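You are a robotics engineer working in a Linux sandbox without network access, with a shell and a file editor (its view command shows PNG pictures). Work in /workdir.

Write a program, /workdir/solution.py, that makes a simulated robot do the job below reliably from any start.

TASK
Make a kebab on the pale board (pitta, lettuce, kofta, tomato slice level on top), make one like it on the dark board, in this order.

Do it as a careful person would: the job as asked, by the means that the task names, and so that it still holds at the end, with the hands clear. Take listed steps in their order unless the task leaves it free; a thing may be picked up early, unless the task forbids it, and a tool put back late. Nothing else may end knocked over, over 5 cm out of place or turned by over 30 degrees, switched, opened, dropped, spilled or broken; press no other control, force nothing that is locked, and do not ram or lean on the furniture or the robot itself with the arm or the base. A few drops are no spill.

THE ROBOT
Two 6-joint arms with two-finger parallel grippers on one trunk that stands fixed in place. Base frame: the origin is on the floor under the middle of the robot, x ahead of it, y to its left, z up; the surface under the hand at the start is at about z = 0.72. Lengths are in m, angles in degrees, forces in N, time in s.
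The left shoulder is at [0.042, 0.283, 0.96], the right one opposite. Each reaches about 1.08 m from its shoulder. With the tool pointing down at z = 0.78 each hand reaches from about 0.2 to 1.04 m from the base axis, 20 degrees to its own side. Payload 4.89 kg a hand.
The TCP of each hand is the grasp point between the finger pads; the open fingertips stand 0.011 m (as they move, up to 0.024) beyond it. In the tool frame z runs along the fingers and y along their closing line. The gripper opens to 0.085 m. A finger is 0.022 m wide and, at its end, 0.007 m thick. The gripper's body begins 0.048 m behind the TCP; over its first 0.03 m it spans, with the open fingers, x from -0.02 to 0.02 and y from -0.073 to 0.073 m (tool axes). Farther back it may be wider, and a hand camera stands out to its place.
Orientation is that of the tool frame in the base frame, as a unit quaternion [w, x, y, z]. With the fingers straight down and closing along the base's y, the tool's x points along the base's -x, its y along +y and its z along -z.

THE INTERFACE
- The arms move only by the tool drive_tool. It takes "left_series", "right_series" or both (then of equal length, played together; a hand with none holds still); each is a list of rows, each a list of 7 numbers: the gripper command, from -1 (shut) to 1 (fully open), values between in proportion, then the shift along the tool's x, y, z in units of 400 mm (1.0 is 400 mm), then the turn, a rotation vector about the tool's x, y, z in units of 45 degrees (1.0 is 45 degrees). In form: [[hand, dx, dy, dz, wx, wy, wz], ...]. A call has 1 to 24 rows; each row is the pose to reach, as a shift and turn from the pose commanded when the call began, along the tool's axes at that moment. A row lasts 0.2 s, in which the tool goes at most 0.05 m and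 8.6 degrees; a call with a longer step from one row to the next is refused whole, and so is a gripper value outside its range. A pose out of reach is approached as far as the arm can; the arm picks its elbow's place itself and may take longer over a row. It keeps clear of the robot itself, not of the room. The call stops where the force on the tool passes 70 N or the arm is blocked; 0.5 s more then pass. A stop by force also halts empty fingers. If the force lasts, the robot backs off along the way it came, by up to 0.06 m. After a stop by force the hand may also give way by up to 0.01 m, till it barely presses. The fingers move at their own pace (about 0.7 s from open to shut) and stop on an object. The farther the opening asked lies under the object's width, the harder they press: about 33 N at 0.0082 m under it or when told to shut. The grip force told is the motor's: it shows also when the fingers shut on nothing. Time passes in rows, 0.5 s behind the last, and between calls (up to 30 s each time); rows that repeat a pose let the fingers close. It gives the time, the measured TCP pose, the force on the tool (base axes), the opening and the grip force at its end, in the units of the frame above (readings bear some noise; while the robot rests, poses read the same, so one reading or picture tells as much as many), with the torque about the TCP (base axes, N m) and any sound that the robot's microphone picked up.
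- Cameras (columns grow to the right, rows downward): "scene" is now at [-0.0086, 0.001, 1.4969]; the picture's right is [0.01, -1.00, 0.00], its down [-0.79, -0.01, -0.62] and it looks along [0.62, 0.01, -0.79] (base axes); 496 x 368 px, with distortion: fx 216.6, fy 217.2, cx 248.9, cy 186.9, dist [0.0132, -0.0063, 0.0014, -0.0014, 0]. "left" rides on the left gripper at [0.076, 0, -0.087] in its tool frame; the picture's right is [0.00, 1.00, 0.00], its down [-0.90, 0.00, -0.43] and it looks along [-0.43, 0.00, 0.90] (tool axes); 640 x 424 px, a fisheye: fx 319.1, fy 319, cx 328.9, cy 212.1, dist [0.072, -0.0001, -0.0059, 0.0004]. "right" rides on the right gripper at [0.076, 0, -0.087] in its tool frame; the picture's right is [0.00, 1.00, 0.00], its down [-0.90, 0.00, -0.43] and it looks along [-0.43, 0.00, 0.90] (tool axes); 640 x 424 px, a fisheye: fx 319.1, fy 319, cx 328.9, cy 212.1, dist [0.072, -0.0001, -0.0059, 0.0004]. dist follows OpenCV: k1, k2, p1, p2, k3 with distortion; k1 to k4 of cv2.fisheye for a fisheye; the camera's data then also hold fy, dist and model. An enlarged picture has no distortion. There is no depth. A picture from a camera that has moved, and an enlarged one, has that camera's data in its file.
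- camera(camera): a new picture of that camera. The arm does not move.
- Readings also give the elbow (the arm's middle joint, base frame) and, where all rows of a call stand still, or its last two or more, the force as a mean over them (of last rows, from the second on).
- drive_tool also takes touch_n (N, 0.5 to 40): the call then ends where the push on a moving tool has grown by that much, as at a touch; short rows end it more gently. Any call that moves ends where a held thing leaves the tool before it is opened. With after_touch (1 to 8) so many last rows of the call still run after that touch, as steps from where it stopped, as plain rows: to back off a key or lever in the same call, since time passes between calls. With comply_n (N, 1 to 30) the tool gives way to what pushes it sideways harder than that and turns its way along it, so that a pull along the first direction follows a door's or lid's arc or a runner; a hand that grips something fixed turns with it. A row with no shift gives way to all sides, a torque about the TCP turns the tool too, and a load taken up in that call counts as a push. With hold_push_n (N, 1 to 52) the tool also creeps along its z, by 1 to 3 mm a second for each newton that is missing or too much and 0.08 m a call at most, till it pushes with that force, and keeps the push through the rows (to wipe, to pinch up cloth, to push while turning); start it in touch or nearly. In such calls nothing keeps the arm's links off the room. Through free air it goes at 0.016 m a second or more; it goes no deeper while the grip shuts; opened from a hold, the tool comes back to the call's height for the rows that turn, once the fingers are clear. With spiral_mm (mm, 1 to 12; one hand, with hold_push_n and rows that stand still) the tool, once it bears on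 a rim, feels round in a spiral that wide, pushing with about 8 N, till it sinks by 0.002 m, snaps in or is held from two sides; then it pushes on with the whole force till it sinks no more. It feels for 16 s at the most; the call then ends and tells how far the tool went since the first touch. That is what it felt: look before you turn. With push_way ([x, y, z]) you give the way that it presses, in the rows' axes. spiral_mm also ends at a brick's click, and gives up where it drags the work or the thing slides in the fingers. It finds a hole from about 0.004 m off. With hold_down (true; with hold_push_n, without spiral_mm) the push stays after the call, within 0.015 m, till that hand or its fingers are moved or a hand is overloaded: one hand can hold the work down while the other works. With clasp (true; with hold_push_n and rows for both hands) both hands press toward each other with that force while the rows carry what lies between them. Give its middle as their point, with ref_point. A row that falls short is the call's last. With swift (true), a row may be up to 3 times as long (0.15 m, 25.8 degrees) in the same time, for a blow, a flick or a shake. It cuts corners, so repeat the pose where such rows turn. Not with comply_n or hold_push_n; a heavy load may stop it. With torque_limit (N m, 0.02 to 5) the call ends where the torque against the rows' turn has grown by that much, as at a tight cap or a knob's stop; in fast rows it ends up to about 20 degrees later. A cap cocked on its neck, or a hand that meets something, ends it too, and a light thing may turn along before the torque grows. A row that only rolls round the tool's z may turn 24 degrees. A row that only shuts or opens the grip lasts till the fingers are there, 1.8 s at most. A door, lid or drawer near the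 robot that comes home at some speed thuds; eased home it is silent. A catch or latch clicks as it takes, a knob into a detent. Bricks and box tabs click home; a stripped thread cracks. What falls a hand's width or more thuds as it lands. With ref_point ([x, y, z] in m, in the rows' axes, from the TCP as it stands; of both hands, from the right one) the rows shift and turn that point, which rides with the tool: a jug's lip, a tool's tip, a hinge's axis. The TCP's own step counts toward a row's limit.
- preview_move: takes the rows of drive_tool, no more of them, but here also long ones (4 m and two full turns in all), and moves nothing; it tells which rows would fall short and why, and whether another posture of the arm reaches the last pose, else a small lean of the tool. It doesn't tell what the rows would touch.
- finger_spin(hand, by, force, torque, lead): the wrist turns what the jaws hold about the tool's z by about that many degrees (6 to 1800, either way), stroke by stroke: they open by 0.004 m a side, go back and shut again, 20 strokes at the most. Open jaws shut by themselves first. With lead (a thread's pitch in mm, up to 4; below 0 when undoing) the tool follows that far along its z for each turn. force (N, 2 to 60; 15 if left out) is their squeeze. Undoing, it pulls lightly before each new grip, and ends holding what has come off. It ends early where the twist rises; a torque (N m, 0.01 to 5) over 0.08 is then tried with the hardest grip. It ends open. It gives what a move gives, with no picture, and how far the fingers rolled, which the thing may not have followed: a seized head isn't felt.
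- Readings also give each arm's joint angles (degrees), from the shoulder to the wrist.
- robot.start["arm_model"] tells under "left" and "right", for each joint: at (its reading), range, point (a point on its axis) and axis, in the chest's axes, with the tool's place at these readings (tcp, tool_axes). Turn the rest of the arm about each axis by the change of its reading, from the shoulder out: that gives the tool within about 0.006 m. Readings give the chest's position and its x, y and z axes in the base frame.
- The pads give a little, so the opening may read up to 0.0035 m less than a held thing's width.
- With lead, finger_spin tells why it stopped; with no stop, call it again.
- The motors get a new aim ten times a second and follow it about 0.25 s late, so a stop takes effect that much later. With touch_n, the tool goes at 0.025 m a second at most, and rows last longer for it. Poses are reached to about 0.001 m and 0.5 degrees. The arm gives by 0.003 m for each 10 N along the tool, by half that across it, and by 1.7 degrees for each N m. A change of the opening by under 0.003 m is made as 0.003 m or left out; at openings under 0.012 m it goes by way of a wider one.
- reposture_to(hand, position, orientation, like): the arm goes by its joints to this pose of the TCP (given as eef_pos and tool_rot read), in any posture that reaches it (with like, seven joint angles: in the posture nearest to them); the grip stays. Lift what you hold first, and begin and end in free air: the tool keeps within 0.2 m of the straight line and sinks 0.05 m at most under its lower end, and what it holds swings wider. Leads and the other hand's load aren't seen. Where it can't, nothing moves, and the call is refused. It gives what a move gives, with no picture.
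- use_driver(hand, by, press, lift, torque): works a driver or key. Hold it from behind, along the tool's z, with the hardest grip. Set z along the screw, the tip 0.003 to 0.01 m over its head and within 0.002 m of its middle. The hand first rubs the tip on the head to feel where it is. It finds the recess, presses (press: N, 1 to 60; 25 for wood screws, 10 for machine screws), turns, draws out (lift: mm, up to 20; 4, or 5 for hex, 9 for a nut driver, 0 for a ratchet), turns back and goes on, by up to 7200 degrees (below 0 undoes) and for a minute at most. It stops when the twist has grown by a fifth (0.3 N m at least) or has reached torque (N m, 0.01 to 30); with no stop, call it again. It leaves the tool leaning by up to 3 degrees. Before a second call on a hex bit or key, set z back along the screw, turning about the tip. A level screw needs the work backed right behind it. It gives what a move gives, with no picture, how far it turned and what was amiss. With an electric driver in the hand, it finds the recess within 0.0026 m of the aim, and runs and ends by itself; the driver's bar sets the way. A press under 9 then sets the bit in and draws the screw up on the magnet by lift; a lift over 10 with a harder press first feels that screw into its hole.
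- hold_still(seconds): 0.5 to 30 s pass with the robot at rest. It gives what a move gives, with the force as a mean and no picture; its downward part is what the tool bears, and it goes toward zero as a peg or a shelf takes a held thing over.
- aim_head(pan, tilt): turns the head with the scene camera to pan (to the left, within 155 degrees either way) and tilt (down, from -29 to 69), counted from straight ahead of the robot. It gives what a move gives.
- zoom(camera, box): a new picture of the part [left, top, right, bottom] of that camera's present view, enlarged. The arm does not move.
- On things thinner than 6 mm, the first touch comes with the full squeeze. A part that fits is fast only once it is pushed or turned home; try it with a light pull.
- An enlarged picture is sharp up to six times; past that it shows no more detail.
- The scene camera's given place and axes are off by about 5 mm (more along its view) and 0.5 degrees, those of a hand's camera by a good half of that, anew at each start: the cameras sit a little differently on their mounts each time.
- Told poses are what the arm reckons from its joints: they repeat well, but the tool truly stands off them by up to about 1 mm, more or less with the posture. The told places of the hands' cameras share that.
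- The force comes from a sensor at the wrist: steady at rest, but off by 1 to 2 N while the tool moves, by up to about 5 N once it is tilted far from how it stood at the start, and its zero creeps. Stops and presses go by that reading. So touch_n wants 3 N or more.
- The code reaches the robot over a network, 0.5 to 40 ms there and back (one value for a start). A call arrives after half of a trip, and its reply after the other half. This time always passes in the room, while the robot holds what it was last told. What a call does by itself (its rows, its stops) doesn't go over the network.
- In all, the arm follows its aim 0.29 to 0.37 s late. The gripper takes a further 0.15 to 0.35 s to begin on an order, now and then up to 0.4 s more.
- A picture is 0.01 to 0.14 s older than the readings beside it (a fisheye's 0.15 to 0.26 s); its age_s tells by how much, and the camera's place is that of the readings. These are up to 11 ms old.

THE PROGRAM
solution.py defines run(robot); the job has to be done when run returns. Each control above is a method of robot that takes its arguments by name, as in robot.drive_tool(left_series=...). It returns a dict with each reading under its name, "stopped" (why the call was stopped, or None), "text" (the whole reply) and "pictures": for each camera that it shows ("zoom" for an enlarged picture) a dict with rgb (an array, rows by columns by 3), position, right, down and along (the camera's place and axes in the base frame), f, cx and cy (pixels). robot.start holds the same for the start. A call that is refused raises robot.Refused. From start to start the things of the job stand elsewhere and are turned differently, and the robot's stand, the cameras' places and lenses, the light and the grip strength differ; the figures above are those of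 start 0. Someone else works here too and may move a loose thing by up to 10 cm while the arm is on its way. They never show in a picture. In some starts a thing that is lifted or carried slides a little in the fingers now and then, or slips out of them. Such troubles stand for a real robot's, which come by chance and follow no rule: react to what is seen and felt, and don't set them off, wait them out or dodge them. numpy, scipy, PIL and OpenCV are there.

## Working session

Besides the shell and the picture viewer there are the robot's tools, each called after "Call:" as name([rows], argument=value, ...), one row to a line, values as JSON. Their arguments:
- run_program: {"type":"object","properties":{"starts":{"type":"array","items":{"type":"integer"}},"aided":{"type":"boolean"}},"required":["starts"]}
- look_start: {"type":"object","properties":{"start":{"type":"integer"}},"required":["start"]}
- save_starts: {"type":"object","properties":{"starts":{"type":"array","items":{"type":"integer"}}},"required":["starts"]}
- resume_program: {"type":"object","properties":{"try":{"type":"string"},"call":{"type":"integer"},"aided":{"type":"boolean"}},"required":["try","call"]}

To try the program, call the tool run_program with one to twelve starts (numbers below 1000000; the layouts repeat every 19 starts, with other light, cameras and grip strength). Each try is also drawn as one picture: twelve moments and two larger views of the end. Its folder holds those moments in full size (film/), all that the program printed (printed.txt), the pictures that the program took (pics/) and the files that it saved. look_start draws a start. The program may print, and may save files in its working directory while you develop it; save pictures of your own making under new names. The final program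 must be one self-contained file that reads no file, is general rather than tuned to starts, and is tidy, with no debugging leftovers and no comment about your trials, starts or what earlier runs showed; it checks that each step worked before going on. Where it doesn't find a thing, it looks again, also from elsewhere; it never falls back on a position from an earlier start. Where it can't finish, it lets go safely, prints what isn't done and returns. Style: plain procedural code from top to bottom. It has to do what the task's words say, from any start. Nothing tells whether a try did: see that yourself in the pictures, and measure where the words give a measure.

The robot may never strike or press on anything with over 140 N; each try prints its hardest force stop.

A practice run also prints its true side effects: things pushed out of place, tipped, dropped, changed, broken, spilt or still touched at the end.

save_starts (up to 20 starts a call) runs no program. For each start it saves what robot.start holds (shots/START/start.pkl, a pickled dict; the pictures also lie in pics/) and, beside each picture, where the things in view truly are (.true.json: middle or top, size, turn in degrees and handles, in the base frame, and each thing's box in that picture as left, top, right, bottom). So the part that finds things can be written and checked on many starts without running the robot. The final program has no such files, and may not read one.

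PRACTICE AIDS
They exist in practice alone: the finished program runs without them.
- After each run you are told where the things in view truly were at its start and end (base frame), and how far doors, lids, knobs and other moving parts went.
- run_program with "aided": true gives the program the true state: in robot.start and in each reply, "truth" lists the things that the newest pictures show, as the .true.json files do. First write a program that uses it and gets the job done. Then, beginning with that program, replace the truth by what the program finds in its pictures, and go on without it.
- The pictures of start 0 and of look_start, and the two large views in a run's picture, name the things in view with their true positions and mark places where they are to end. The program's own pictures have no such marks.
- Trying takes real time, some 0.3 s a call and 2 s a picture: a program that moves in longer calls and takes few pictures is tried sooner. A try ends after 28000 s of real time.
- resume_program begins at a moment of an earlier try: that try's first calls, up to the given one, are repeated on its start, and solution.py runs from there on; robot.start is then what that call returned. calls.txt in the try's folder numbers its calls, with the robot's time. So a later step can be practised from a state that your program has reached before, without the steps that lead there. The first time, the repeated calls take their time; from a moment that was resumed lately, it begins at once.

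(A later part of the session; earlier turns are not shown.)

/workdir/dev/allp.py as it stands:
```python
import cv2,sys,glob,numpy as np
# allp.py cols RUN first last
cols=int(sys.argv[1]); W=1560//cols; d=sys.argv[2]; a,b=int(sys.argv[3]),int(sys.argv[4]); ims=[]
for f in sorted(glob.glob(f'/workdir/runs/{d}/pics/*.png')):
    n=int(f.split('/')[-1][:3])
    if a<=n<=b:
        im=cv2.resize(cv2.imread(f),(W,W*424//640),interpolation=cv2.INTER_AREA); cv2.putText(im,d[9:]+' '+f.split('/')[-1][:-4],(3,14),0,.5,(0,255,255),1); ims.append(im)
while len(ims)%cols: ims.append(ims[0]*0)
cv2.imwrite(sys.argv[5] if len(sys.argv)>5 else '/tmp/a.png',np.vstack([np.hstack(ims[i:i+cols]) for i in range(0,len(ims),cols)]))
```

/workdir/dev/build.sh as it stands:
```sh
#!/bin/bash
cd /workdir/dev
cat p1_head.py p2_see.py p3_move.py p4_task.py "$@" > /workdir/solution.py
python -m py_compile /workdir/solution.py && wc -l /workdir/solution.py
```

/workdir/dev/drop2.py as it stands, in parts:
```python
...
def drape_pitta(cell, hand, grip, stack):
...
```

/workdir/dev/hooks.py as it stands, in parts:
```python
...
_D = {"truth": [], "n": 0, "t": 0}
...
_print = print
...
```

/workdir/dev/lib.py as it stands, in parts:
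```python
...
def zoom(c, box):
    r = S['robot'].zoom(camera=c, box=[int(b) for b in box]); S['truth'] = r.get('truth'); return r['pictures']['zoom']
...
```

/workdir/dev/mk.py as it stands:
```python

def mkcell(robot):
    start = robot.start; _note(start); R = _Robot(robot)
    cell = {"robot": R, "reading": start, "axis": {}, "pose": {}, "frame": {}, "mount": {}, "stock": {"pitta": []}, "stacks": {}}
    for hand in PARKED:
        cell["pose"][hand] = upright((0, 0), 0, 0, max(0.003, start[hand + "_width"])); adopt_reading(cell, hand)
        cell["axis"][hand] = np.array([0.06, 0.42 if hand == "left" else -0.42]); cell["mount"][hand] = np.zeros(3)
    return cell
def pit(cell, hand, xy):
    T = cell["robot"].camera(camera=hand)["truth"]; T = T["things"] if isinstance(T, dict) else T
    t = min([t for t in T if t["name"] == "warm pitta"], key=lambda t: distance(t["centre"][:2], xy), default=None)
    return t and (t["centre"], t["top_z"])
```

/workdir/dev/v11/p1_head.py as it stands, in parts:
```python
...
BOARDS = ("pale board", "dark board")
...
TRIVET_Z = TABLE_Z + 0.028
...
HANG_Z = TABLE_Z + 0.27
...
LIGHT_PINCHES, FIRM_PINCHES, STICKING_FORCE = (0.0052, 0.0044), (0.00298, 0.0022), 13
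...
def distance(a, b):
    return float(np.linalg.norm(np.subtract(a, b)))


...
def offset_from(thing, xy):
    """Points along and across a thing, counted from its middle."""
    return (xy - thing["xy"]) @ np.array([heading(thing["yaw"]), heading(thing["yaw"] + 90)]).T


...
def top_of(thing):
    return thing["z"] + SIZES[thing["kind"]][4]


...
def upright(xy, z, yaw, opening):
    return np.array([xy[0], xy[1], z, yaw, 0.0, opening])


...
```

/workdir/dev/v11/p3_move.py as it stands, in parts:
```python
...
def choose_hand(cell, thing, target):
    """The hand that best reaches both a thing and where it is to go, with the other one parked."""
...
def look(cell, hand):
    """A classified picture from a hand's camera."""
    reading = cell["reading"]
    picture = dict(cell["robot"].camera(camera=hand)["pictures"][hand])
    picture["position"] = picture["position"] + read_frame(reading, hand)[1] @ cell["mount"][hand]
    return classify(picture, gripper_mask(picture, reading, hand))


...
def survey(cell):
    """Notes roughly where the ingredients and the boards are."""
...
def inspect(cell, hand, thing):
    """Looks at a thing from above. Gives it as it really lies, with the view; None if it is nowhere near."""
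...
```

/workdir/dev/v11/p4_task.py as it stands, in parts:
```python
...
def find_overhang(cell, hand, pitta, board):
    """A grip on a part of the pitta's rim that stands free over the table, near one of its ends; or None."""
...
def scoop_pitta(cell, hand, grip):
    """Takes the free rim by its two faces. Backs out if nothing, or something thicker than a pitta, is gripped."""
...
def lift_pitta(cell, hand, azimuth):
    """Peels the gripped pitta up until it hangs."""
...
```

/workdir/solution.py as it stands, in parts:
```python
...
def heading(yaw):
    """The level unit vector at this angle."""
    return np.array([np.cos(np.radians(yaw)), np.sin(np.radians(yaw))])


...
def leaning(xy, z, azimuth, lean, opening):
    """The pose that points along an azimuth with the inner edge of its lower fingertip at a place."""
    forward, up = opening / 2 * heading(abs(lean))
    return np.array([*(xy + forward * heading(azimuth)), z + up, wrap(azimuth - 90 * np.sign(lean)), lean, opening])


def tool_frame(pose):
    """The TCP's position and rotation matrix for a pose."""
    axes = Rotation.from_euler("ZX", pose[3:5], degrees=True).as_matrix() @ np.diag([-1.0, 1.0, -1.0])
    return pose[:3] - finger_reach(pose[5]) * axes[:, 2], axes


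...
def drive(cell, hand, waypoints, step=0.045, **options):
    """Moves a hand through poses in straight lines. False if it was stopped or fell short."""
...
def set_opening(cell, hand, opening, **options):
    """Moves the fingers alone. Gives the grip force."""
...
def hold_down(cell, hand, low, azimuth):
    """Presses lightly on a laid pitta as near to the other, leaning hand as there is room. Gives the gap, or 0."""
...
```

Call:
resume_program(try="104_start147", call=25, aided=true)

```text
start 147: the program ran to its end; ended at 84 s after 53 calls; force stops 0; side effects: none; picture: runs/106_start147/film.png
truly, at the start (base frame, m): warm pitta middle [0.64, 0.43, 0.751]; warm pitta middle [0.827, 0.376, 0.751]; cos lettuce leaf middle [0.717, -0.347, 0.732], turned -105.0 degrees; cos lettuce leaf middle [0.812, -0.373, 0.732], turned -105.0 degrees; lamb kofta middle [0.568, -0.311, 0.734]; lamb kofta middle [0.636, -0.332, 0.733]; tomato slice middle [0.792, 0.169, 0.729]; tomato slice middle [0.811, 0.096, 0.729]; pale board middle [0.584, 0.162, 0.729], turned 75.0 degrees; dark board middle [0.525, -0.071, 0.729], turned 11.0 degrees; white fillings tray middle [0.694, -0.343, 0.726], turned -105.0 degrees; slatted trivet middle [0.64, 0.429, 0.734], turned -92.0 degrees; white tomato dish middle [0.801, 0.133, 0.724], turned -76.0 degrees; slatted trivet middle [0.827, 0.377, 0.734], turned -93.0 degrees
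truly, at the end (base frame, m): warm pitta middle [0.589, 0.168, 0.741]; warm pitta middle [0.827, 0.376, 0.751]; cos lettuce leaf middle [0.717, -0.347, 0.732], turned -105.0 degrees; cos lettuce leaf middle [0.812, -0.373, 0.732], turned -105.0 degrees; lamb kofta middle [0.568, -0.311, 0.734]; lamb kofta middle [0.636, -0.332, 0.733]; tomato slice middle [0.792, 0.169, 0.729]; tomato slice middle [0.811, 0.096, 0.729]; pale board middle [0.584, 0.162, 0.729], turned 75.0 degrees; dark board middle [0.525, -0.071, 0.729], turned 11.0 degrees; slatted trivet middle [0.64, 0.429, 0.734], turned -92.0 degrees; slatted trivet middle [0.827, 0.377, 0.734], turned -93.0 degrees; white tomato dish middle [0.801, 0.133, 0.724], turned -76.0 degrees; white fillings tray middle [0.694, -0.343, 0.726], turned -105.0 degrees
low [  0.602    0.2316   0.7446 -15.0368 -39.9328   0.003 ] -105.0367545366931
laid ([0.587, 0.165, 0.743], 0.76) LF [-1.4, 0.6, 2.9] RF [0.3, -0.1, -0.5] w 0.0003 25.0
held 0.05711415863187143 [ 0.5876  0.1766  0.7411 74.8856  0.0213  0.02  ] ([0.587, 0.165, 0.743], 0.76) LF [-1.7, 1.1, 1.7] RF [-0.4, 0.0, 2.2] w 0.0003 25.1
open ([0.588, 0.165, 0.743], 0.765) LF [-1.2, 1.0, 0.7] RF [-0.5, 0.0, 3.6] w 0.0221 0.3
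pull 0.082 ([0.591, 0.177, 0.756], 0.817) LF [-1.1, -0.7, -0.2] RF [0.3, 1.0, 4.6] w 0.0221 0.0
snapped ([0.591, 0.177, 0.756], 0.814) LF [-1.1, -0.4, 0.0] RF [0.1, 0.5, 4.4] w 0.0221 0.1
pull 0.100 ([0.589, 0.17, 0.741], 0.746) LF [-0.8, 0.9, 1.9] RF [-0.3, 0.0, 3.8] w 0.0221 0.0
snapped ([0.589, 0.169, 0.741], 0.746) LF [-0.5, 0.3, 1.4] RF [-0.2, 0.4, 4.0] w 0.0221 0.1
pull 0.117 ([0.589, 0.169, 0.741], 0.746) LF [-1.1, 0.5, 1.7] RF [-0.3, 0.3, 3.6] w 0.0221 0.0
snapped ([0.589, 0.169, 0.741], 0.746) LF [-0.9, 0.4, 1.7] RF [-0.3, 0.2, 4.0] w 0.0221 0.0
pull 0.135 ([0.589, 0.169, 0.741], 0.746) LF [-1.0, 0.3, 0.9] RF [-0.4, 0.1, 4.0] w 0.0221 0.0
snapped ([0.589, 0.169, 0.741], 0.746) LF [-1.1, 0.5, 1.0] RF [-0.4, 0.2, 4.2] w 0.0221 0.0
pull 0.152 ([0.589, 0.169, 0.741], 0.746) LF [-0.8, 0.0, 2.0] RF [-0.2, 0.3, 4.2] w 0.0221 0.0
snapped ([0.589, 0.169, 0.741], 0.746) LF [-1.0, 0.1, 1.9] RF [-0.5, 0.3, 4.2] w 0.0221 0.1
parked ([0.589, 0.168, 0.741], 0.746) LF [-0.7, 0.6, 1.3] RF [-0.1, 0.9, -0.2] w 0.0221 0.0
```

```bash
cd /workdir/dev; python allp.py 4 105_start141 0 400 /tmp/a.png; ls ../runs/105_start141/pics | grep png | tr '\n' ' '
```

```text
038_scene.png 039_zoom.png 040_right.png 047_zoom.png 048_right.png 051_zoom.png 052_right.png 054_zoom.png 055_right.png 059_zoom.png 060_right.png 062_zoom.png 063_right.png 066_zoom.png 067_right.png 069_zoom.png 070_right.png 074_zoom.png 075_right.png 077_zoom.png 078_right.png 082_zoom.png 083_right.png 085_zoom.png 086_right.png 089_zoom.png 090_right.png 094_zoom.png 095_right.png 
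```

View /tmp/a.png

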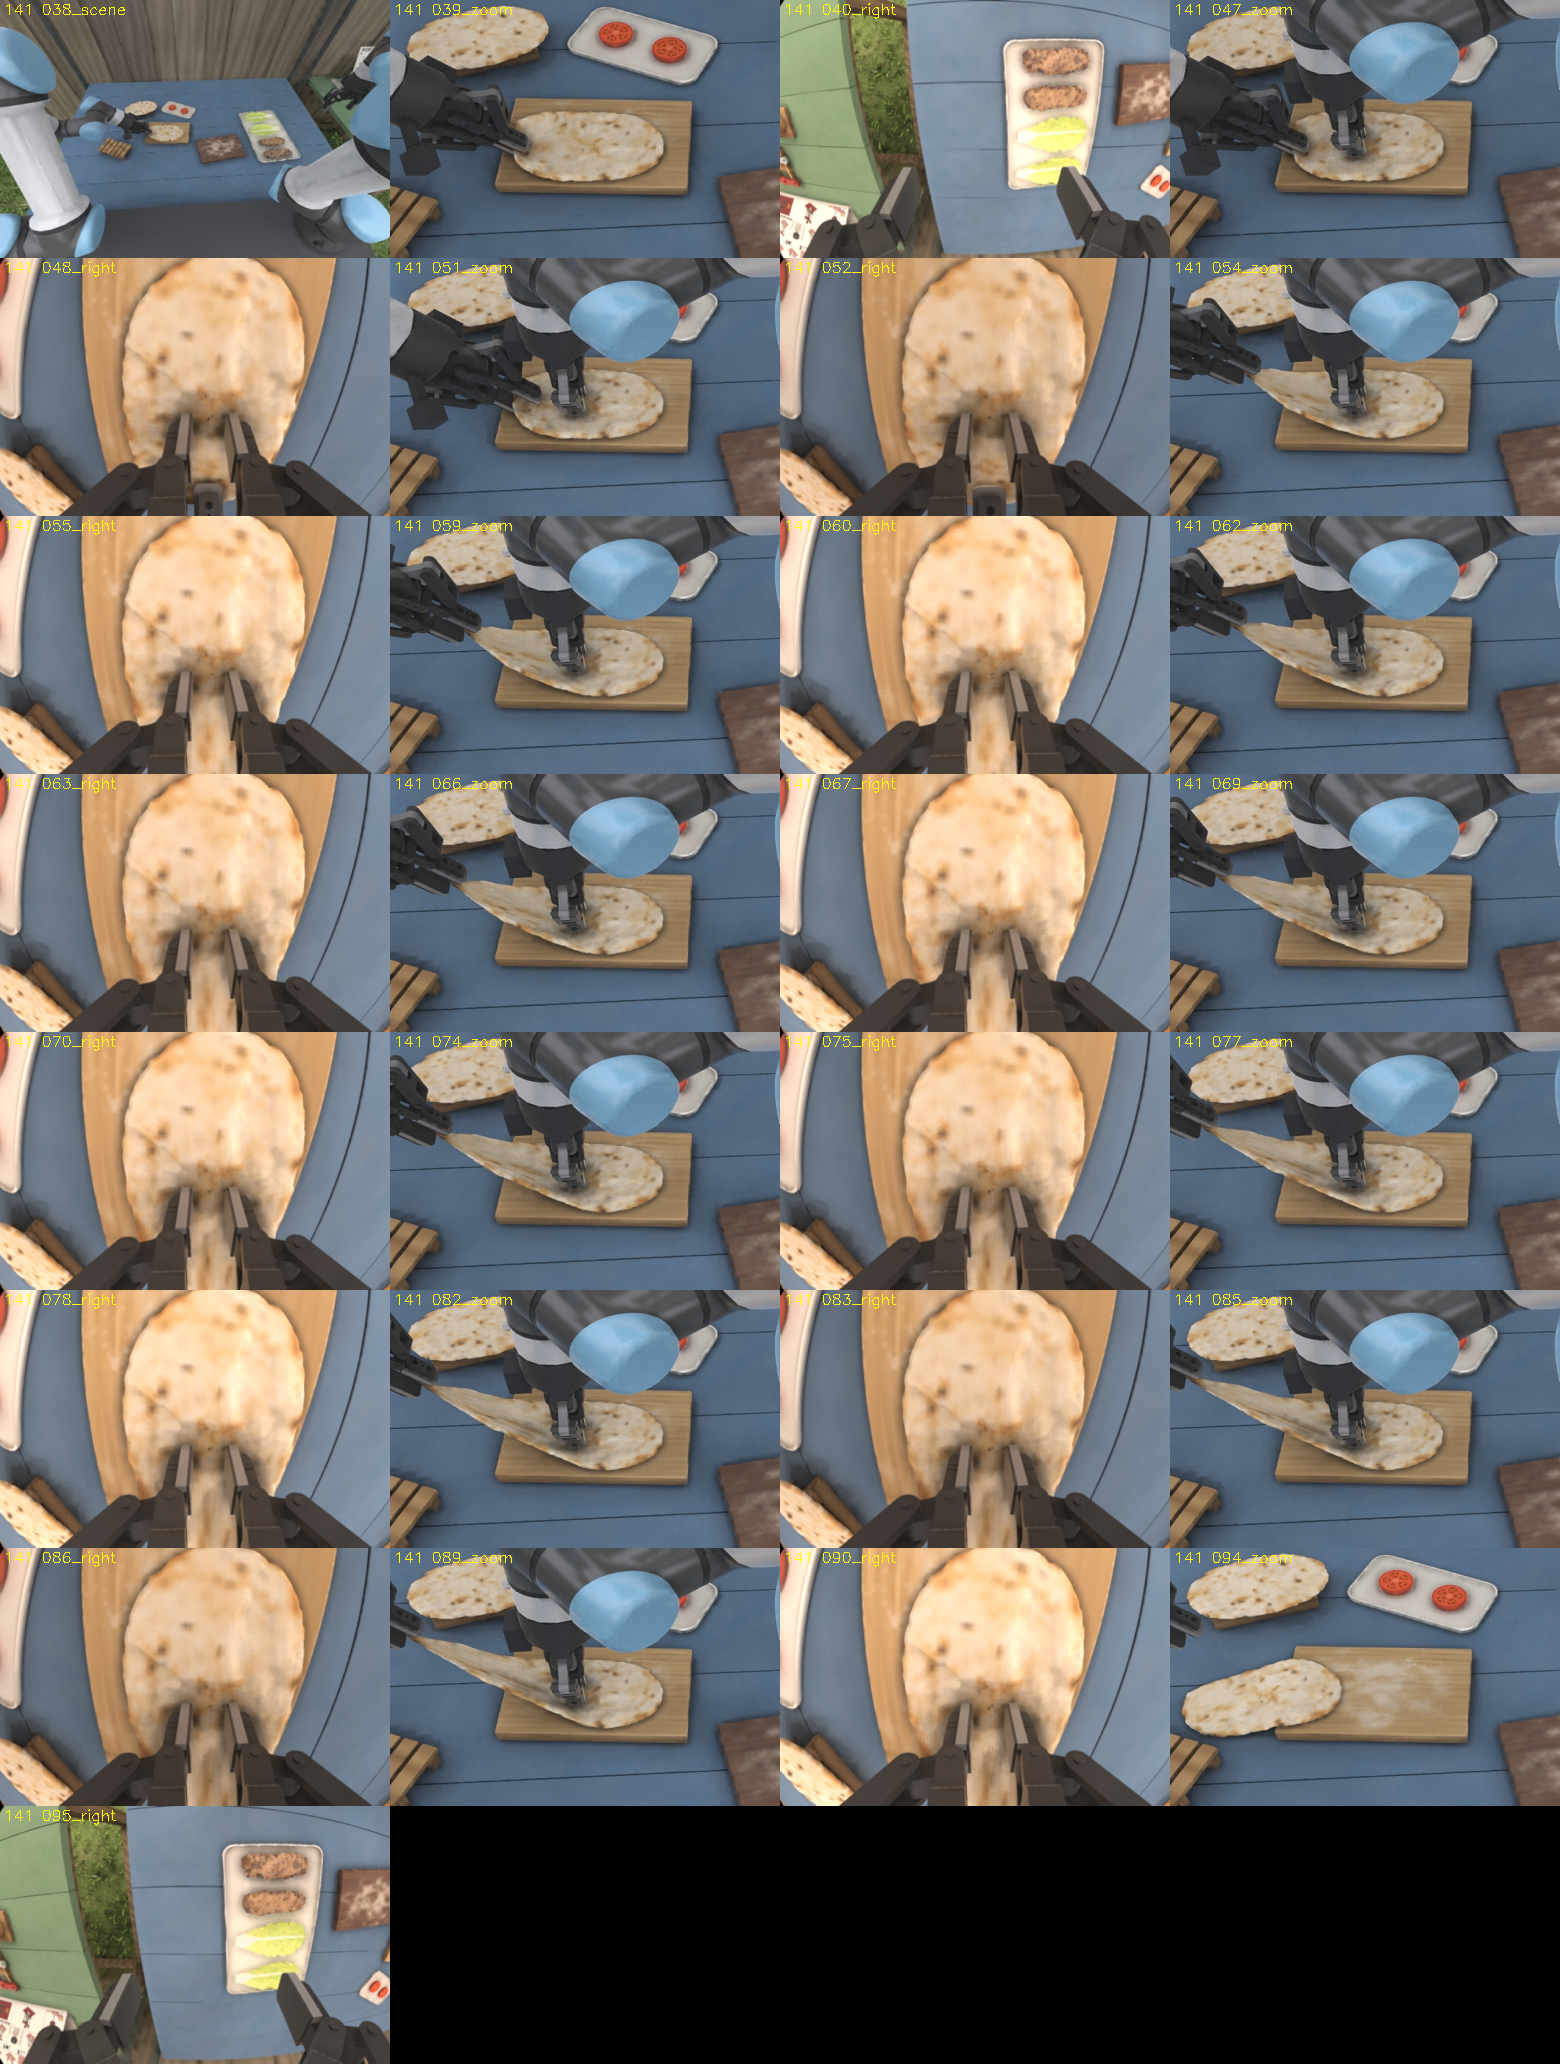

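```bash
cd /workdir/dev; for f in e29 e30 e31 e32 e33 e34 e35; do echo "--- $f"; sed -n '13,60p' $f.py; done | cut -c1-220; grep -h "SCOOP_DEPTH, \|^SCOOP_DEPTH\|^GRIP_DEPTH\|^PINCH_DEPTH" ../runs/*/solution.py | sort | uniq -c
cat > e45.py <<'E'
def run(robot):
    cell = mkcell(robot); hand = "left"; R = cell["robot"]
    def z(): R.zoom(camera="left", box=[230, 200, 430, 340])
    low = cell["pose"][hand]; azimuth = low[3] + 90 * np.sign(low[4]); xy = low[:2] + 0.065 * heading(azimuth)
    z()
    gap = hold_down(cell, "right", low, azimuth)
    drive(cell, hand, [leaning(low[:2], low[2], azimuth, low[4], 0.022)]); z()
    low = cell["pose"][hand]
    for pull in (0.02, 0.05, 0.08):
        drive(cell, hand, [low - (*(pull * tool_frame(low)[1][:, 2]), 0, 0, 0)], step=0.01); z()
    set_opening(cell, hand, 0.05); z()
    set_opening(cell, hand, 0.085); R.camera(camera="left")
E
./build.sh hooks.py mk.py e45.py
```

```text
--- e29
def run(robot):
    cell = mkcell(robot); hand = "left"; other = "right"
    low = cell["pose"][hand].copy(); az = low[3] + 90 * np.sign(low[4])
    _print("before", low.round(3), pit(cell, hand, low[:2]))
    xy = low[:2] + 0.065 * heading(az)
    _print(press_on(cell, other, xy, wrist_yaw(cell, other, az), 0.03))
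    set_opening(cell, other, 0.03, hold_push_n=5, hold_down=True)
    drive(cell, hand, [leaning(low[:2], low[2], az, low[4], 0.022)])
    for k in range(1, 5):
        ok = drive(cell, hand, [leaning(low[:2] - 0.015 * k * heading(az), low[2] + 0.004, az, low[4], 0.022)], step=0.008)
        r = cell["reading"]; _print(k, ok, r["left_eef_pos"], r["left_force"], r["right_force"], pit(cell, hand, low[:2]))
    pose = cell["pose"][hand]
    drive(cell, hand, [upright(pose[:2], pose[2] + 0.045, pose[3], pose[5])]); r = cell["reading"]
    _print("up", r["left_force"], pit(cell, hand, low[:2])); look(cell, hand)
    park(cell, other)
    _print("end", pit(cell, hand, low[:2])); look(cell, hand)
--- e30

def run(robot):
    cell = mkcell(robot); hand = "left"; other = "right"
    low = cell["pose"][hand].copy(); tipz = low[2]
    def state():
        c, top = pit(cell, hand, low[:2]); return round(top - cell["pose"][hand][2], 3), c
    _print("start", low.round(3), state())
    for k in range(8):
        set_opening(cell, hand, 0); s = (cell["reading"]["left_width"], cell["reading"]["left_grip_force"])
        set_opening(cell, hand, 0.03); st = state()
        _print(k, s, st)
        if st[0] < -0.02: break
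--- e31
def run(robot):
    cell = mkcell(robot); hand = "left"; other = "right"
    low = cell["pose"][hand].copy(); az = low[3] + 90 * np.sign(low[4])
    def state(tag):
        c, top = pit(cell, hand, low[:2]); r = cell["reading"]; d = round(float(top - cell["pose"][hand][2]), 3)
        _print(tag, d, c, top, r["left_force"], r["right_force"], r["left_width"]); return top < 0.765
    low = leaning(low[:2], low[2], az, low[4], 0.022); drive(cell, hand, [low]); z = tool_frame(low)[1][:, 2]
    for k in (0.051, 0.08, 0.108, 0.135, 0.16):
        drive(cell, hand, [low - (*(k * z), 0, 0, 0)], step=0.01)
        if state(f"pull{k}"): break
        look(cell, hand)
        set_opening(cell, hand, 0); set_opening(cell, hand, 0.022)
        if state("reclose"): break
    look(cell, hand)
--- e32
def run(robot):
    cell = mkcell(robot); hand = "left"; other = "right"; cell["robot"] = robot
    park(cell, other); seen = set()
    for b in ((0.55, 0.2), (0.55, -0.15)):
        for az in (-170, -130, -90, -50, -10, 40):
            for lean in (40, 26, 14):
                low = np.array([*(np.array(b) - 0.07 * heading(az)), 0.86, wrap(az + 90), -lean, 0.022])
                ok = travel(cell, hand, low, 0.86); s = f"{b} az {az} lean {lean} {ok}: "
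                for turn in (180, 135, 225, 90, 270, 0):
                    yaw = wrap(az + turn); best = "-"
                    if abs(yaw) <= 135:
                        best = "X"
                        for ahead in (0.04, 0.055, 0.07, 0.085, 0.1, 0.12, 0.14):
                            pin = upright(low[:2] + ahead * heading(az), 0.86, yaw, 0.02)
                            t = robot.preview_move(**rows_to(cell, other, [(cell["pose"][other] + pin) / 2, pin]))["text"]
                            if "would fall short" not in t: best = f"{ahead*1000:.0f}"; break
                            if len(seen) < 3 and t[:60] not in seen: seen.add(t[:60]); _print(t[:400])
                    s += f" {turn}:{best}"
                _print(s)
--- e33
def show(cell, tag, hand="right"):
    r = cell["robot"].camera(camera=hand); T = r["truth"]; T = T["things"] if isinstance(T, dict) else T; here = cell["pose"][hand][:2]
    s = tag
    for name in ("warm pitta", "cos lettuce leaf", "lamb kofta"):
        t = min([t for t in T if t["name"] == name], key=lambda t: distance(t["centre"][:2], here), default=None)
        if t: s += f" {t['centre']}" + (f" {t['yaw']} {t['tilt']}" if t.get("yaw") is not None else "")
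    _print(s, cell["reading"][hand + "_force"])
def run(robot):
    cell = mkcell(robot); hand = "right"; cell["pose"][hand][5] = 0.053
    drive(cell, hand, [raised(cell["pose"][hand], 0.03)], step=0.0149); show(cell, "up")
    for k in range(4):
        cell["reading"] = robot.hold_still(seconds=1); show(cell, f"wait{k}")
    look(cell, hand)
--- e34
_ss = strand_seen
def strand_seen(view, a, b):
    r = _ss(view, a, b); T = [t for t in _D["now"] if t["name"] == "warm pitta"]; t = min(T, key=lambda t: distance(t["centre"][:2], a[:2]))
    _print("strand", r, t["centre"], t["top_z"]); return r
def run(robot):
    cell = mkcell(robot); hand = "left"; other = "right"
    low = cell["pose"][hand].copy(); az = low[3] + 90 * np.sign(low[4])
    leave_pitta(cell, hand, {"lean": low[4]}, az)
    _print("end", pit(cell, hand, low[:2])); look(cell, hand)
--- e35
def run(robot):
    cell = mkcell(robot); hand = "left"; other = "right"
    low = cell["pose"][hand].copy(); az = low[3] + 90 * np.sign(low[4])
    gap = hold_down(cell, other, low, az)
    drive(cell, hand, [leaning(low[:2], low[2], az, low[4], 0.022)])
    low = cell["pose"][hand]; out = []
    for pull in gap * np.array([0.9, 1.4, 1.9, 2.4, 2.4, 2.4]):
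        drive(cell, hand, [low - (*(pull * tool_frame(low)[1][:, 2]), 0, 0, 0)], step=0.01)
        set_opening(cell, hand, 0); set_opening(cell, hand, 0.022)
        look(cell, hand)
        _pickle.dump((cell["pose"], low, az), open(f"pose{_D['n']:03d}.pkl", "wb"))
        T = [t for t in _D["now"] if t["name"] == "warm pitta"]; t = min(T, key=lambda t: distance(t["centre"][:2], low[:2]))
        out.append((_D["n"], t["top_z"]))
    _print(out)
    220 SCOOP_DEPTH, GATHER_DEPTH = 0.018, 0.025
1236 /workdir/solution.py
```

Call:
resume_program(try="104_start141", call=29, aided=true)

```text
start 141: the program ran to its end; ended at 67 s after 18 calls; force stops 0; side effects: warm pitta is still touched; picture: runs/107_start141/film.png
truly, at the start (base frame, m): warm pitta middle [0.474, 0.328, 0.751]; warm pitta middle [0.748, 0.235, 0.751]; cos lettuce leaf middle [0.556, -0.409, 0.732], turned -85.0 degrees; cos lettuce leaf middle [0.654, -0.4, 0.732], turned -85.0 degrees; lamb kofta middle [0.403, -0.424, 0.734]; lamb kofta middle [0.475, -0.421, 0.733]; tomato slice middle [0.767, 0.066, 0.729]; tomato slice middle [0.732, -0.001, 0.729]; pale board middle [0.568, 0.085, 0.729], turned -95.0 degrees; dark board middle [0.452, -0.161, 0.729], turned 98.0 degrees; slatted trivet middle [0.748, 0.236, 0.734], turned -73.0 degrees; white fillings tray middle [0.533, -0.412, 0.726], turned -85.0 degrees; slatted trivet middle [0.473, 0.327, 0.734], turned -114.0 degrees; white tomato dish middle [0.749, 0.033, 0.724], turned -117.0 degrees
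truly, at the end (base frame, m): warm pitta middle [0.56, 0.111, 0.747]; warm pitta middle [0.748, 0.235, 0.751]; cos lettuce leaf middle [0.556, -0.409, 0.732], turned -85.0 degrees; cos lettuce leaf middle [0.654, -0.4, 0.732], turned -85.0 degrees; lamb kofta middle [0.403, -0.424, 0.734]; lamb kofta middle [0.475, -0.421, 0.733]; tomato slice middle [0.767, 0.066, 0.729]; tomato slice middle [0.732, -0.001, 0.729]; pale board middle [0.568, 0.085, 0.729], turned -95.0 degrees; dark board middle [0.452, -0.161, 0.729], turned 98.0 degrees; slatted trivet middle [0.473, 0.326, 0.734], turned -114.0 degrees; white tomato dish middle [0.749, 0.033, 0.724], turned -117.0 degrees; slatted trivet middle [0.748, 0.236, 0.734], turned -73.0 degrees
```

Call:
resume_program(try="104_start147", call=25, aided=true)

```text
start 147: the program ran to its end; ended at 64 s after 19 calls; force stops 0; side effects: warm pitta is still touched; picture: runs/108_start147/film.png
truly, at the start (base frame, m): warm pitta middle [0.64, 0.43, 0.751]; warm pitta middle [0.827, 0.376, 0.751]; cos lettuce leaf middle [0.717, -0.347, 0.732], turned -105.0 degrees; cos lettuce leaf middle [0.812, -0.373, 0.732], turned -105.0 degrees; lamb kofta middle [0.568, -0.311, 0.734]; lamb kofta middle [0.636, -0.332, 0.733]; tomato slice middle [0.792, 0.169, 0.729]; tomato slice middle [0.811, 0.096, 0.729]; pale board middle [0.584, 0.162, 0.729], turned 75.0 degrees; dark board middle [0.525, -0.071, 0.729], turned 11.0 degrees; white fillings tray middle [0.694, -0.343, 0.726], turned -105.0 degrees; slatted trivet middle [0.64, 0.429, 0.734], turned -92.0 degrees; white tomato dish middle [0.801, 0.133, 0.724], turned -76.0 degrees; slatted trivet middle [0.827, 0.377, 0.734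], turned -93.0 degrees
truly, at the end (base frame, m): warm pitta middle [0.593, 0.183, 0.754]; warm pitta middle [0.827, 0.376, 0.751]; tomato slice middle [0.792, 0.169, 0.729]; tomato slice middle [0.811, 0.096, 0.729]; pale board middle [0.584, 0.162, 0.729], turned 75.0 degrees; dark board middle [0.525, -0.071, 0.729], turned 11.0 degrees; slatted trivet middle [0.64, 0.429, 0.734], turned -92.0 degrees; white tomato dish middle [0.801, 0.133, 0.724], turned -76.0 degrees; slatted trivet middle [0.827, 0.377, 0.734], turned -93.0 degrees
```

```bash
cd /workdir/dev; python allp.py 4 107_start141 0 400 /tmp/a.png; python allp.py 4 108_start147 0 400 /tmp/b.png; python -c "
import cv2,numpy as np
a=cv2.imread('/tmp/a.png');b=cv2.imread('/tmp/b.png')
a=(255*(a/255.)**0.5).astype('uint8')
cv2.imwrite('/tmp/a.png',np.vstack([a,b]))"
```

```text
(no output)
```

View /tmp/a.png

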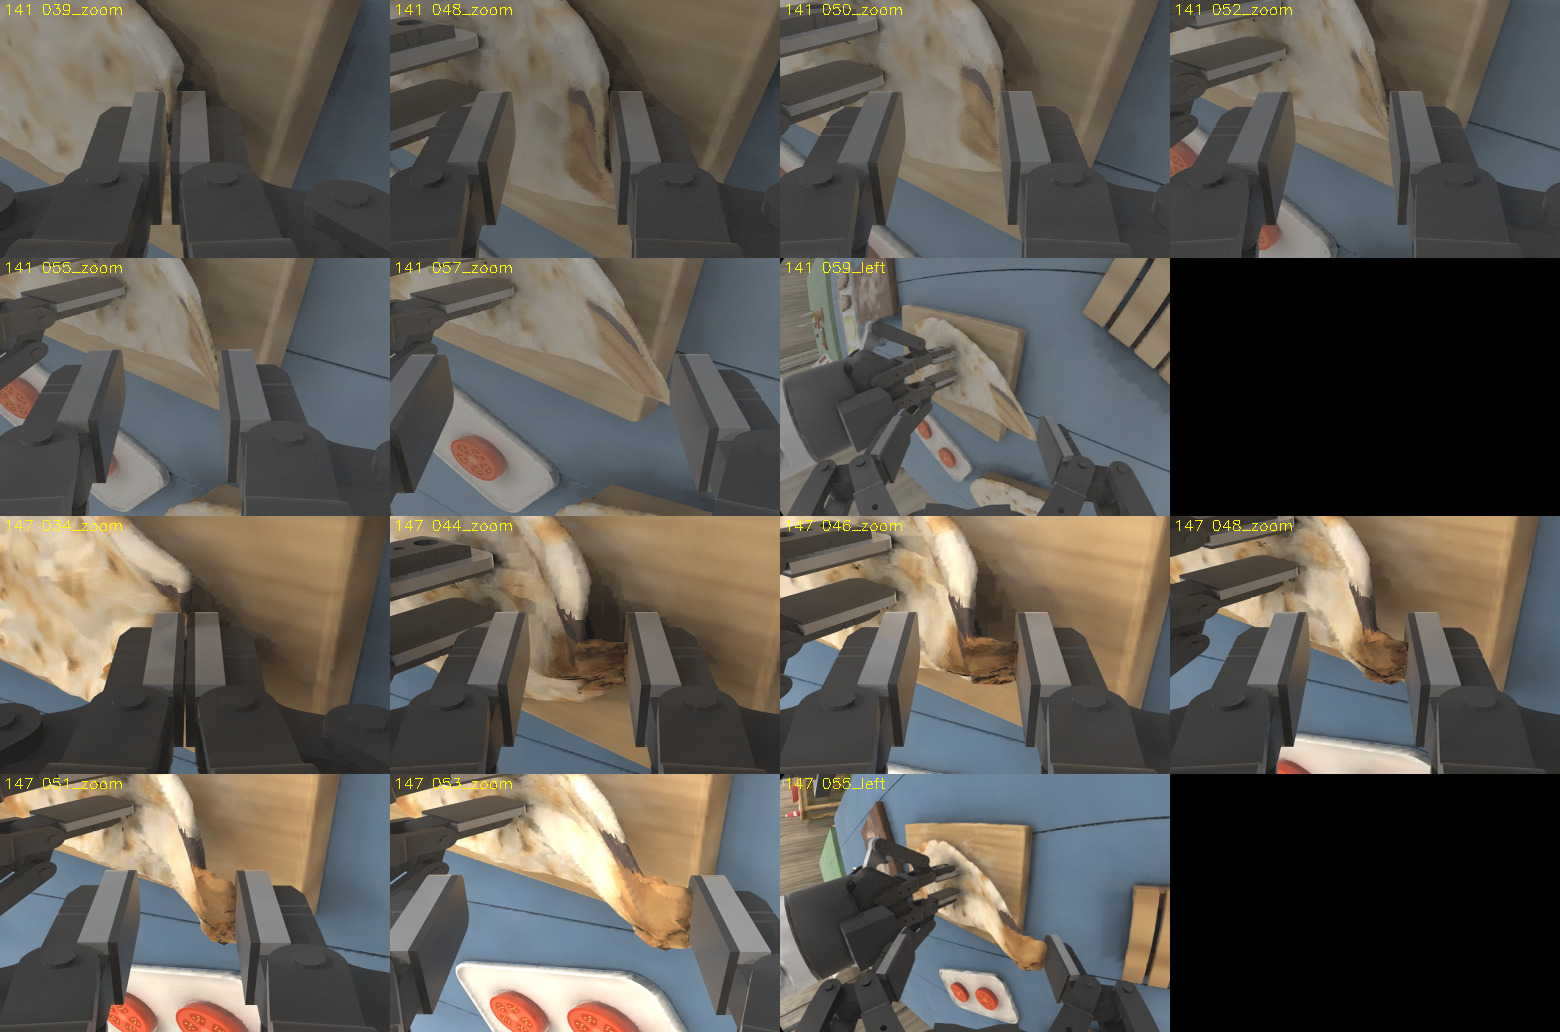

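```bash
cd /workdir/runs; for d in 089_* 09[0-7]_*; do echo "=== $d"; tail -32 $d/solution.py | awk '/^def run\(robot\)/{p=1} p' | tail -22 | cut -c1-200; head -c 600 $d/printed.txt; done 2>/dev/null | head -230
```

```text
=== 089_start85
    drive(cell, h, [leaning(low[:2], low[2], azimuth, low[4], 0.022)])
    low = cell["pose"][h]; x, y, z = tool_frame(low)[1].T
    def at(pull, side=0, lean=None, opening=0.022):
        p = low - (*(pull * z + side * x), 0, 0, 0); p[5] = opening
        if lean is not None: p[4] = np.sign(low[4]) * lean
        return p
    def say(tag):
        drive(cell, h, [at(0.075)], step=0.01); look(cell, h)
        T = [t for t in _D["now"] if t["name"] == "warm pitta"]; t = min(T, key=lambda t: distance(t["centre"][:2], xy))
        _print(tag, t["centre"], t["top_z"], end=" | "); return t["top_z"] < 0.775
    if say("pull"): return
    drive(cell, h, [at(0.03, opening=0.06), at(0.03), at(0.0), at(0.0), at(0.02)], step=0.01)
    if say("slack"): return
    drive(cell, h, [at(0.05, 0.07), at(0.05, -0.07), at(0.06)], step=0.02)
    if say("side"): return
    drive(cell, h, [at(0.075, lean=70), at(0.075, lean=70, opening=0.06), at(0.075)], step=0.02)
    if say("lean70"): return
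    p = at(0.075, lean=0); p[:2] -= 0.05 * heading(azimuth); p[2] = 0.765
    drive(cell, h, [p, opened(p, 0.06), p], step=0.02)
    if say("upright back"): return
    for _ in range(2): set_opening(cell, h, 0); set_opening(cell, h, 0.022)
    say("snap")
pull [0.385, -0.01, 0.741] 0.751 | === 090_start88
    drive(cell, h, [leaning(low[:2], low[2], azimuth, low[4], 0.022)])
    low = cell["pose"][h]; x, y, z = tool_frame(low)[1].T
    def at(pull, side=0, lean=None, opening=0.022):
        p = low - (*(pull * z + side * x), 0, 0, 0); p[5] = opening
        if lean is not None: p[4] = np.sign(low[4]) * lean
        return p
    def say(tag):
        drive(cell, h, [at(0.075)], step=0.01); look(cell, h)
        T = [t for t in _D["now"] if t["name"] == "warm pitta"]; t = min(T, key=lambda t: distance(t["centre"][:2], xy))
        _print(tag, t["centre"], t["top_z"], end=" | "); return t["top_z"] < 0.775
    if say("pull"): return
    drive(cell, h, [at(0.03, opening=0.06), at(0.03), at(0.0), at(0.0), at(0.02)], step=0.01)
    if say("slack"): return
    drive(cell, h, [at(0.05, 0.07), at(0.05, -0.07), at(0.06)], step=0.02)
    if say("side"): return
    drive(cell, h, [at(0.075, lean=70), at(0.075, lean=70, opening=0.06), at(0.075)], step=0.02)
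    if say("lean70"): return
    p = at(0.075, lean=0); p[:2] -= 0.05 * heading(azimuth); p[2] = 0.765
    drive(cell, h, [p, opened(p, 0.06), p], step=0.02)
    if say("upright back"): return
    for _ in range(2): set_opening(cell, h, 0); set_opening(cell, h, 0.022)
    say("snap")
pull [0.585, 0.069, 0.755] 0.81 | slack [0.585, 0.069, 0.754] 0.81 | side [0.585, 0.069, 0.754] 0.809 | lean70 [0.585, 0.069, 0.754] 0.811 | upright back [0.585, 0.068, 0.754] 0.81 | snap [0.585, 0.069, 0.754] 0.81 | === 091_start96
    drive(cell, h, [leaning(low[:2], low[2], azimuth, low[4], 0.022)])
    low = cell["pose"][h]; x, y, z = tool_frame(low)[1].T
    def at(pull, side=0, lean=None, opening=0.022):
        p = low - (*(pull * z + side * x), 0, 0, 0); p[5] = opening
        if lean is not None: p[4] = np.sign(low[4]) * lean
        return p
    def say(tag):
        drive(cell, h, [at(0.075)], step=0.01); look(cell, h)
        T = [t for t in _D["now"] if t["name"] == "warm pitta"]; t = min(T, key=lambda t: distance(t["centre"][:2], xy))
        _print(tag, t["centre"], t["top_z"], end=" | "); return t["top_z"] < 0.775
    if say("pull"): return
    drive(cell, h, [at(0.03, opening=0.06), at(0.03), at(0.0), at(0.0), at(0.02)], step=0.01)
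    if say("slack"): return
    drive(cell, h, [at(0.05, 0.07), at(0.05, -0.07), at(0.06)], step=0.02)
    if say("side"): return
    drive(cell, h, [at(0.075, lean=70), at(0.075, lean=70, opening=0.06), at(0.075)], step=0.02)
    if say("lean70"): return
    p = at(0.075, lean=0); p[:2] -= 0.05 * heading(azimuth); p[2] = 0.765
    drive(cell, h, [p, opened(p, 0.06), p], step=0.02)
    if say("upright back"): return
    for _ in range(2): set_opening(cell, h, 0); set_opening(cell, h, 0.022)
    say("snap")
pull [0.447, 0.209, 0.741] 0.746 | === 092_start88
def run(robot):
    cell = mkcell(robot); h = "left"
    low = cell["pose"][h]; azimuth = low[3] + 90 * np.sign(low[4]); xy = low[:2]
    drive(cell, h, [leaning(low[:2], low[2], azimuth, low[4], 0.022)])
    low = cell["pose"][h]; x, y, z = tool_frame(low)[1].T
    def at(pull): return low - (*(pull * z), 0, 0, 0)
    def say(tag):
        look(cell, h)
        T = [t for t in _D["now"] if t["name"] == "warm pitta"]; t = min(T, key=lambda t: distance(t["centre"][:2], xy))
        _print(tag, t["top_z"], np.round(np.linalg.norm(cell["reading"]["left_force"]), 1), end=" | "); return t["top_z"] < 0.775
    for pull in (0.1, 0.125, 0.15, 0.175):
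        drive(cell, h, [at(pull)], step=0.01)
        if say(pull): return
    for k in range(3):
        set_opening(cell, h, 0); set_opening(cell, h, 0.022)
        if say("snap"): return
0.1 0.828 3.7 | 0.125 0.847 4.1 | 0.15 0.856 4.3 | 0.175 0.858 4.4 | snap 0.858 3.9 | snap 0.858 4.3 | snap 0.856 4.3 | === 093_start69
def run(robot):
    cell = mkcell(robot); h = "left"
    low = cell["pose"][h]; azimuth = low[3] + 90 * np.sign(low[4]); xy = low[:2]
    drive(cell, h, [leaning(low[:2], low[2], azimuth, low[4], 0.022)])
    low = cell["pose"][h]; x, y, z = tool_frame(low)[1].T
    def at(pull): return low - (*(pull * z), 0, 0, 0)
    def say(tag):
        look(cell, h)
        T = [t for t in _D["now"] if t["name"] == "warm pitta"]; t = min(T, key=lambda t: distance(t["centre"][:2], xy))
        _print(tag, t["top_z"], np.round(np.linalg.norm(cell["reading"]["left_force"]), 1), end=" | "); return t["top_z"] < 0.775
    for pull in (0.1, 0.125, 0.15, 0.175):
        drive(cell, h, [at(pull)], step=0.01)
        if say(pull): return
    for k in range(3):
        set_opening(cell, h, 0); set_opening(cell, h, 0.022)
        if say("snap"): return
0.1 0.847 1.5 | 0.125 0.867 1.8 | 0.15 0.878 2.0 | 0.175 0.881 1.8 | snap 0.876 1.7 | snap 0.872 1.3 | snap 0.875 1.6 | === 094_start61
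def run(robot):
    cell = mkcell(robot); h = "left"
    low = cell["pose"][h]; azimuth = low[3] + 90 * np.sign(low[4]); xy = low[:2]
    drive(cell, h, [leaning(low[:2], low[2], azimuth, low[4], 0.022)])
    low = cell["pose"][h]; x, y, z = tool_frame(low)[1].T
    def at(pull): return low - (*(pull * z), 0, 0, 0)
    def say(tag):
        look(cell, h)
        T = [t for t in _D["now"] if t["name"] == "warm pitta"]; t = min(T, key=lambda t: distance(t["centre"][:2], xy))
        _print(tag, t["top_z"], np.round(np.linalg.norm(cell["reading"]["left_force"]), 1), end=" | "); return t["top_z"] < 0.775
    for pull in (0.1, 0.125, 0.15, 0.175):
        drive(cell, h, [at(pull)], step=0.01)
        if say(pull): return
    for k in range(3):
        set_opening(cell, h, 0); set_opening(cell, h, 0.022)
        if say("snap"): return
0.1 0.843 2.3 | 0.125 0.862 2.0 | 0.15 0.882 2.8 | 0.175 0.901 2.6 | snap 0.755 1.6 | === 095_start26
def run(robot):
    cell = mkcell(robot); h = "left"
    low = cell["pose"][h]; azimuth = low[3] + 90 * np.sign(low[4]); xy = low[:2]
    drive(cell, h, [leaning(low[:2], low[2], azimuth, low[4], 0.022)])
    low = cell["pose"][h]; x, y, z = tool_frame(low)[1].T
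    def at(pull): return low - (*(pull * z), 0, 0, 0)
    def say(tag):
        look(cell, h)
        T = [t for t in _D["now"] if t["name"] == "warm pitta"]; t = min(T, key=lambda t: distance(t["centre"][:2], xy))
        _print(tag, t["top_z"], np.round(np.linalg.norm(cell["reading"]["left_force"]), 1), end=" | "); return t["top_z"] < 0.775
    for pull in (0.1, 0.125, 0.15, 0.175):
        drive(cell, h, [at(pull)], step=0.01)
        if say(pull): return
    for k in range(3):
        set_opening(cell, h, 0); set_opening(cell, h, 0.022)
        if say("snap"): return
0.1 0.833 5.7 | 0.125 0.855 6.2 | 0.15 0.876 6.6 | 0.175 0.897 7.9 | snap 0.897 6.8 | snap 0.894 7.0 | snap 0.893 6.7 | === 096_start85
def run(robot):
    cell = mkcell(robot); h = "left"
    low = cell["pose"][h]; azimuth = low[3] + 90 * np.sign(low[4]); xy = low[:2]
    drive(cell, h, [leaning(low[:2], low[2], azimuth, low[4], 0.022)])
    low = cell["pose"][h]; x, y, z = tool_frame(low)[1].T
    def at(pull): return low - (*(pull * z), 0, 0, 0)
    def say(tag):
        look(cell, h)
        T = [t for t in _D["now"] if t["name"] == "warm pitta"]; t = min(T, key=lambda t: distance(t["centre"][:2], xy))
        _print(tag, t["top_z"], end=" | "); return t["top_z"] < 0.775
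    for pull in PULLS:
        drive(cell, h, [at(pull)], step=0.01)
        if say(pull): return
        set_opening(cell, h, 0); set_opening(cell, h, 0.022)
        if say("snap"): return
PULLS = (0.0513, 0.076, 0.1, 0.125, 0.15)
0.0513 0.782 | snap 0.782 | 0.076 0.802 | snap 0.801 | 0.1 0.819 | snap 0.817 | 0.125 0.837 | snap 0.837 | 0.15 0.856 | snap 0.856 | === 097_start26
def run(robot):
    cell = mkcell(robot); h = "left"
    low = cell["pose"][h]; azimuth = low[3] + 90 * np.sign(low[4]); xy = low[:2]
    drive(cell, h, [leaning(low[:2], low[2], azimuth, low[4], 0.022)])
    low = cell["pose"][h]; x, y, z = tool_frame(low)[1].T
    def at(pull): return low - (*(pull * z), 0, 0, 0)
    def say(tag):
        look(cell, h)
        T = [t for t in _D["now"] if t["name"] == "warm pitta"]; t = min(T, key=lambda t: distance(t["centre"][:2], xy))
        _print(tag, t["top_z"], end=" | "); return t["top_z"] < 0.775
    for pull in PULLS:
        drive(cell, h, [at(pull)], step=0.01)
        if say(pull): return
        set_opening(cell, h, 0); set_opening(cell, h, 0.022)
        if say("snap"): return
PULLS = (0.08, 0.1, 0.12, 0.14, 0.16)
0.08 0.812 | snap 0.812 | 0.1 0.828 | snap 0.828 | 0.12 0.848 | snap 0.851 | 0.14 0.867 | snap 0.868 | 0.16 0.883 | snap 0.884 | 
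```

```bash
cd /workdir/dev; cat > e46.py <<'E'

import hashlib as _h
def _top(cell, hand, xy):
    look(cell, hand)
    T = [t for t in _D["now"] if t["name"] == "warm pitta"]
    t = min(T, key=lambda t: distance(t["centre"][:2], xy), default=None)
    return t
def make_kebabs(cell):
    global SCOOP_DEPTH
    survey(cell)
    flip = _h.md5(str(cell["reading"]["left_eef_pos"]).encode() + cell["robot"].start["pictures"]["scene"]["rgb"].tobytes()).digest()[0] % 2
    for k, board in enumerate(BOARDS):
        SCOOP_DEPTH = DEPTHS[(k + flip) % 2]
        stack = cell["stacks"][board]; thing = cell["stock"]["pitta"].pop(0)
        hand = choose_hand(cell, thing, stack[-1]); thing = inspect(cell, hand, thing)
        grip = thing and thing["z"] == TRIVET_Z and find_overhang(cell, hand, thing, stack[0])
        if not grip or not scoop_pitta(cell, hand, grip): _print(f"R d{SCOOP_DEPTH} no grip"); continue
        out = f"R d{SCOOP_DEPTH} n{_D['n']} lean {grip['lean']:.0f} w {cell['reading'][hand + '_width']} gf {cell['reading'][hand + '_grip_force']}"
        if not lift_pitta(cell, hand, grip["azimuth"]): _print(out, "LIFTFAIL"); continue
        azimuth = drape_pitta(cell, hand, grip, stack)
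        if azimuth is None: _print(out, "DRAPEFAIL"); continue
        low = cell["pose"][hand]; out += f" laid#{_D['n']} gf {cell['reading'][hand + '_grip_force']}"
        cell["robot"].zoom(camera=hand, box=[230, 200, 430, 340])
        drive(cell, hand, [leaning(low[:2], low[2], azimuth, low[4], 0.022)])
        low = cell["pose"][hand]
        drive(cell, hand, [low - (*(0.06 * tool_frame(low)[1][:, 2]), 0, 0, 0)], step=0.01)
        t = _top(cell, hand, stack[0]["xy"]); hooked = t is None or t["top_z"] > 0.772
        _print(out, "HOOK" if hooked else "free", t and (offset_from(dict(stack[0], yaw=azimuth), np.array(t["centre"][:2])).round(3), t["top_z"]))
        if hooked:
            drive(cell, hand, [upright(low[:2], HANG_Z, low[3], 0.022)])
            for n in range(4):
                set_opening(cell, hand, 0); set_opening(cell, hand, 0.04)
            t = _top(cell, hand, low[:2])
            if t and t["top_z"] > 0.85: return "stuck"
        else:
            drive(cell, hand, [cell["pose"][hand] * (1, 1, 1, 1, 0, 1)])
            stack.append(dict(thing, xy=stack[0]["xy"], yaw=stack[0]["yaw"], z=top_of(stack[0])))
    return None
def put_down(cell, hand): pass
DEPTHS = (0.018, 0.010); LIGHT_PINCHES = (); FIRM_PINCHES = (0.0022, 0.002)
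E
./build.sh hooks.py e46.py
```

```text
1252 /workdir/solution.py
```

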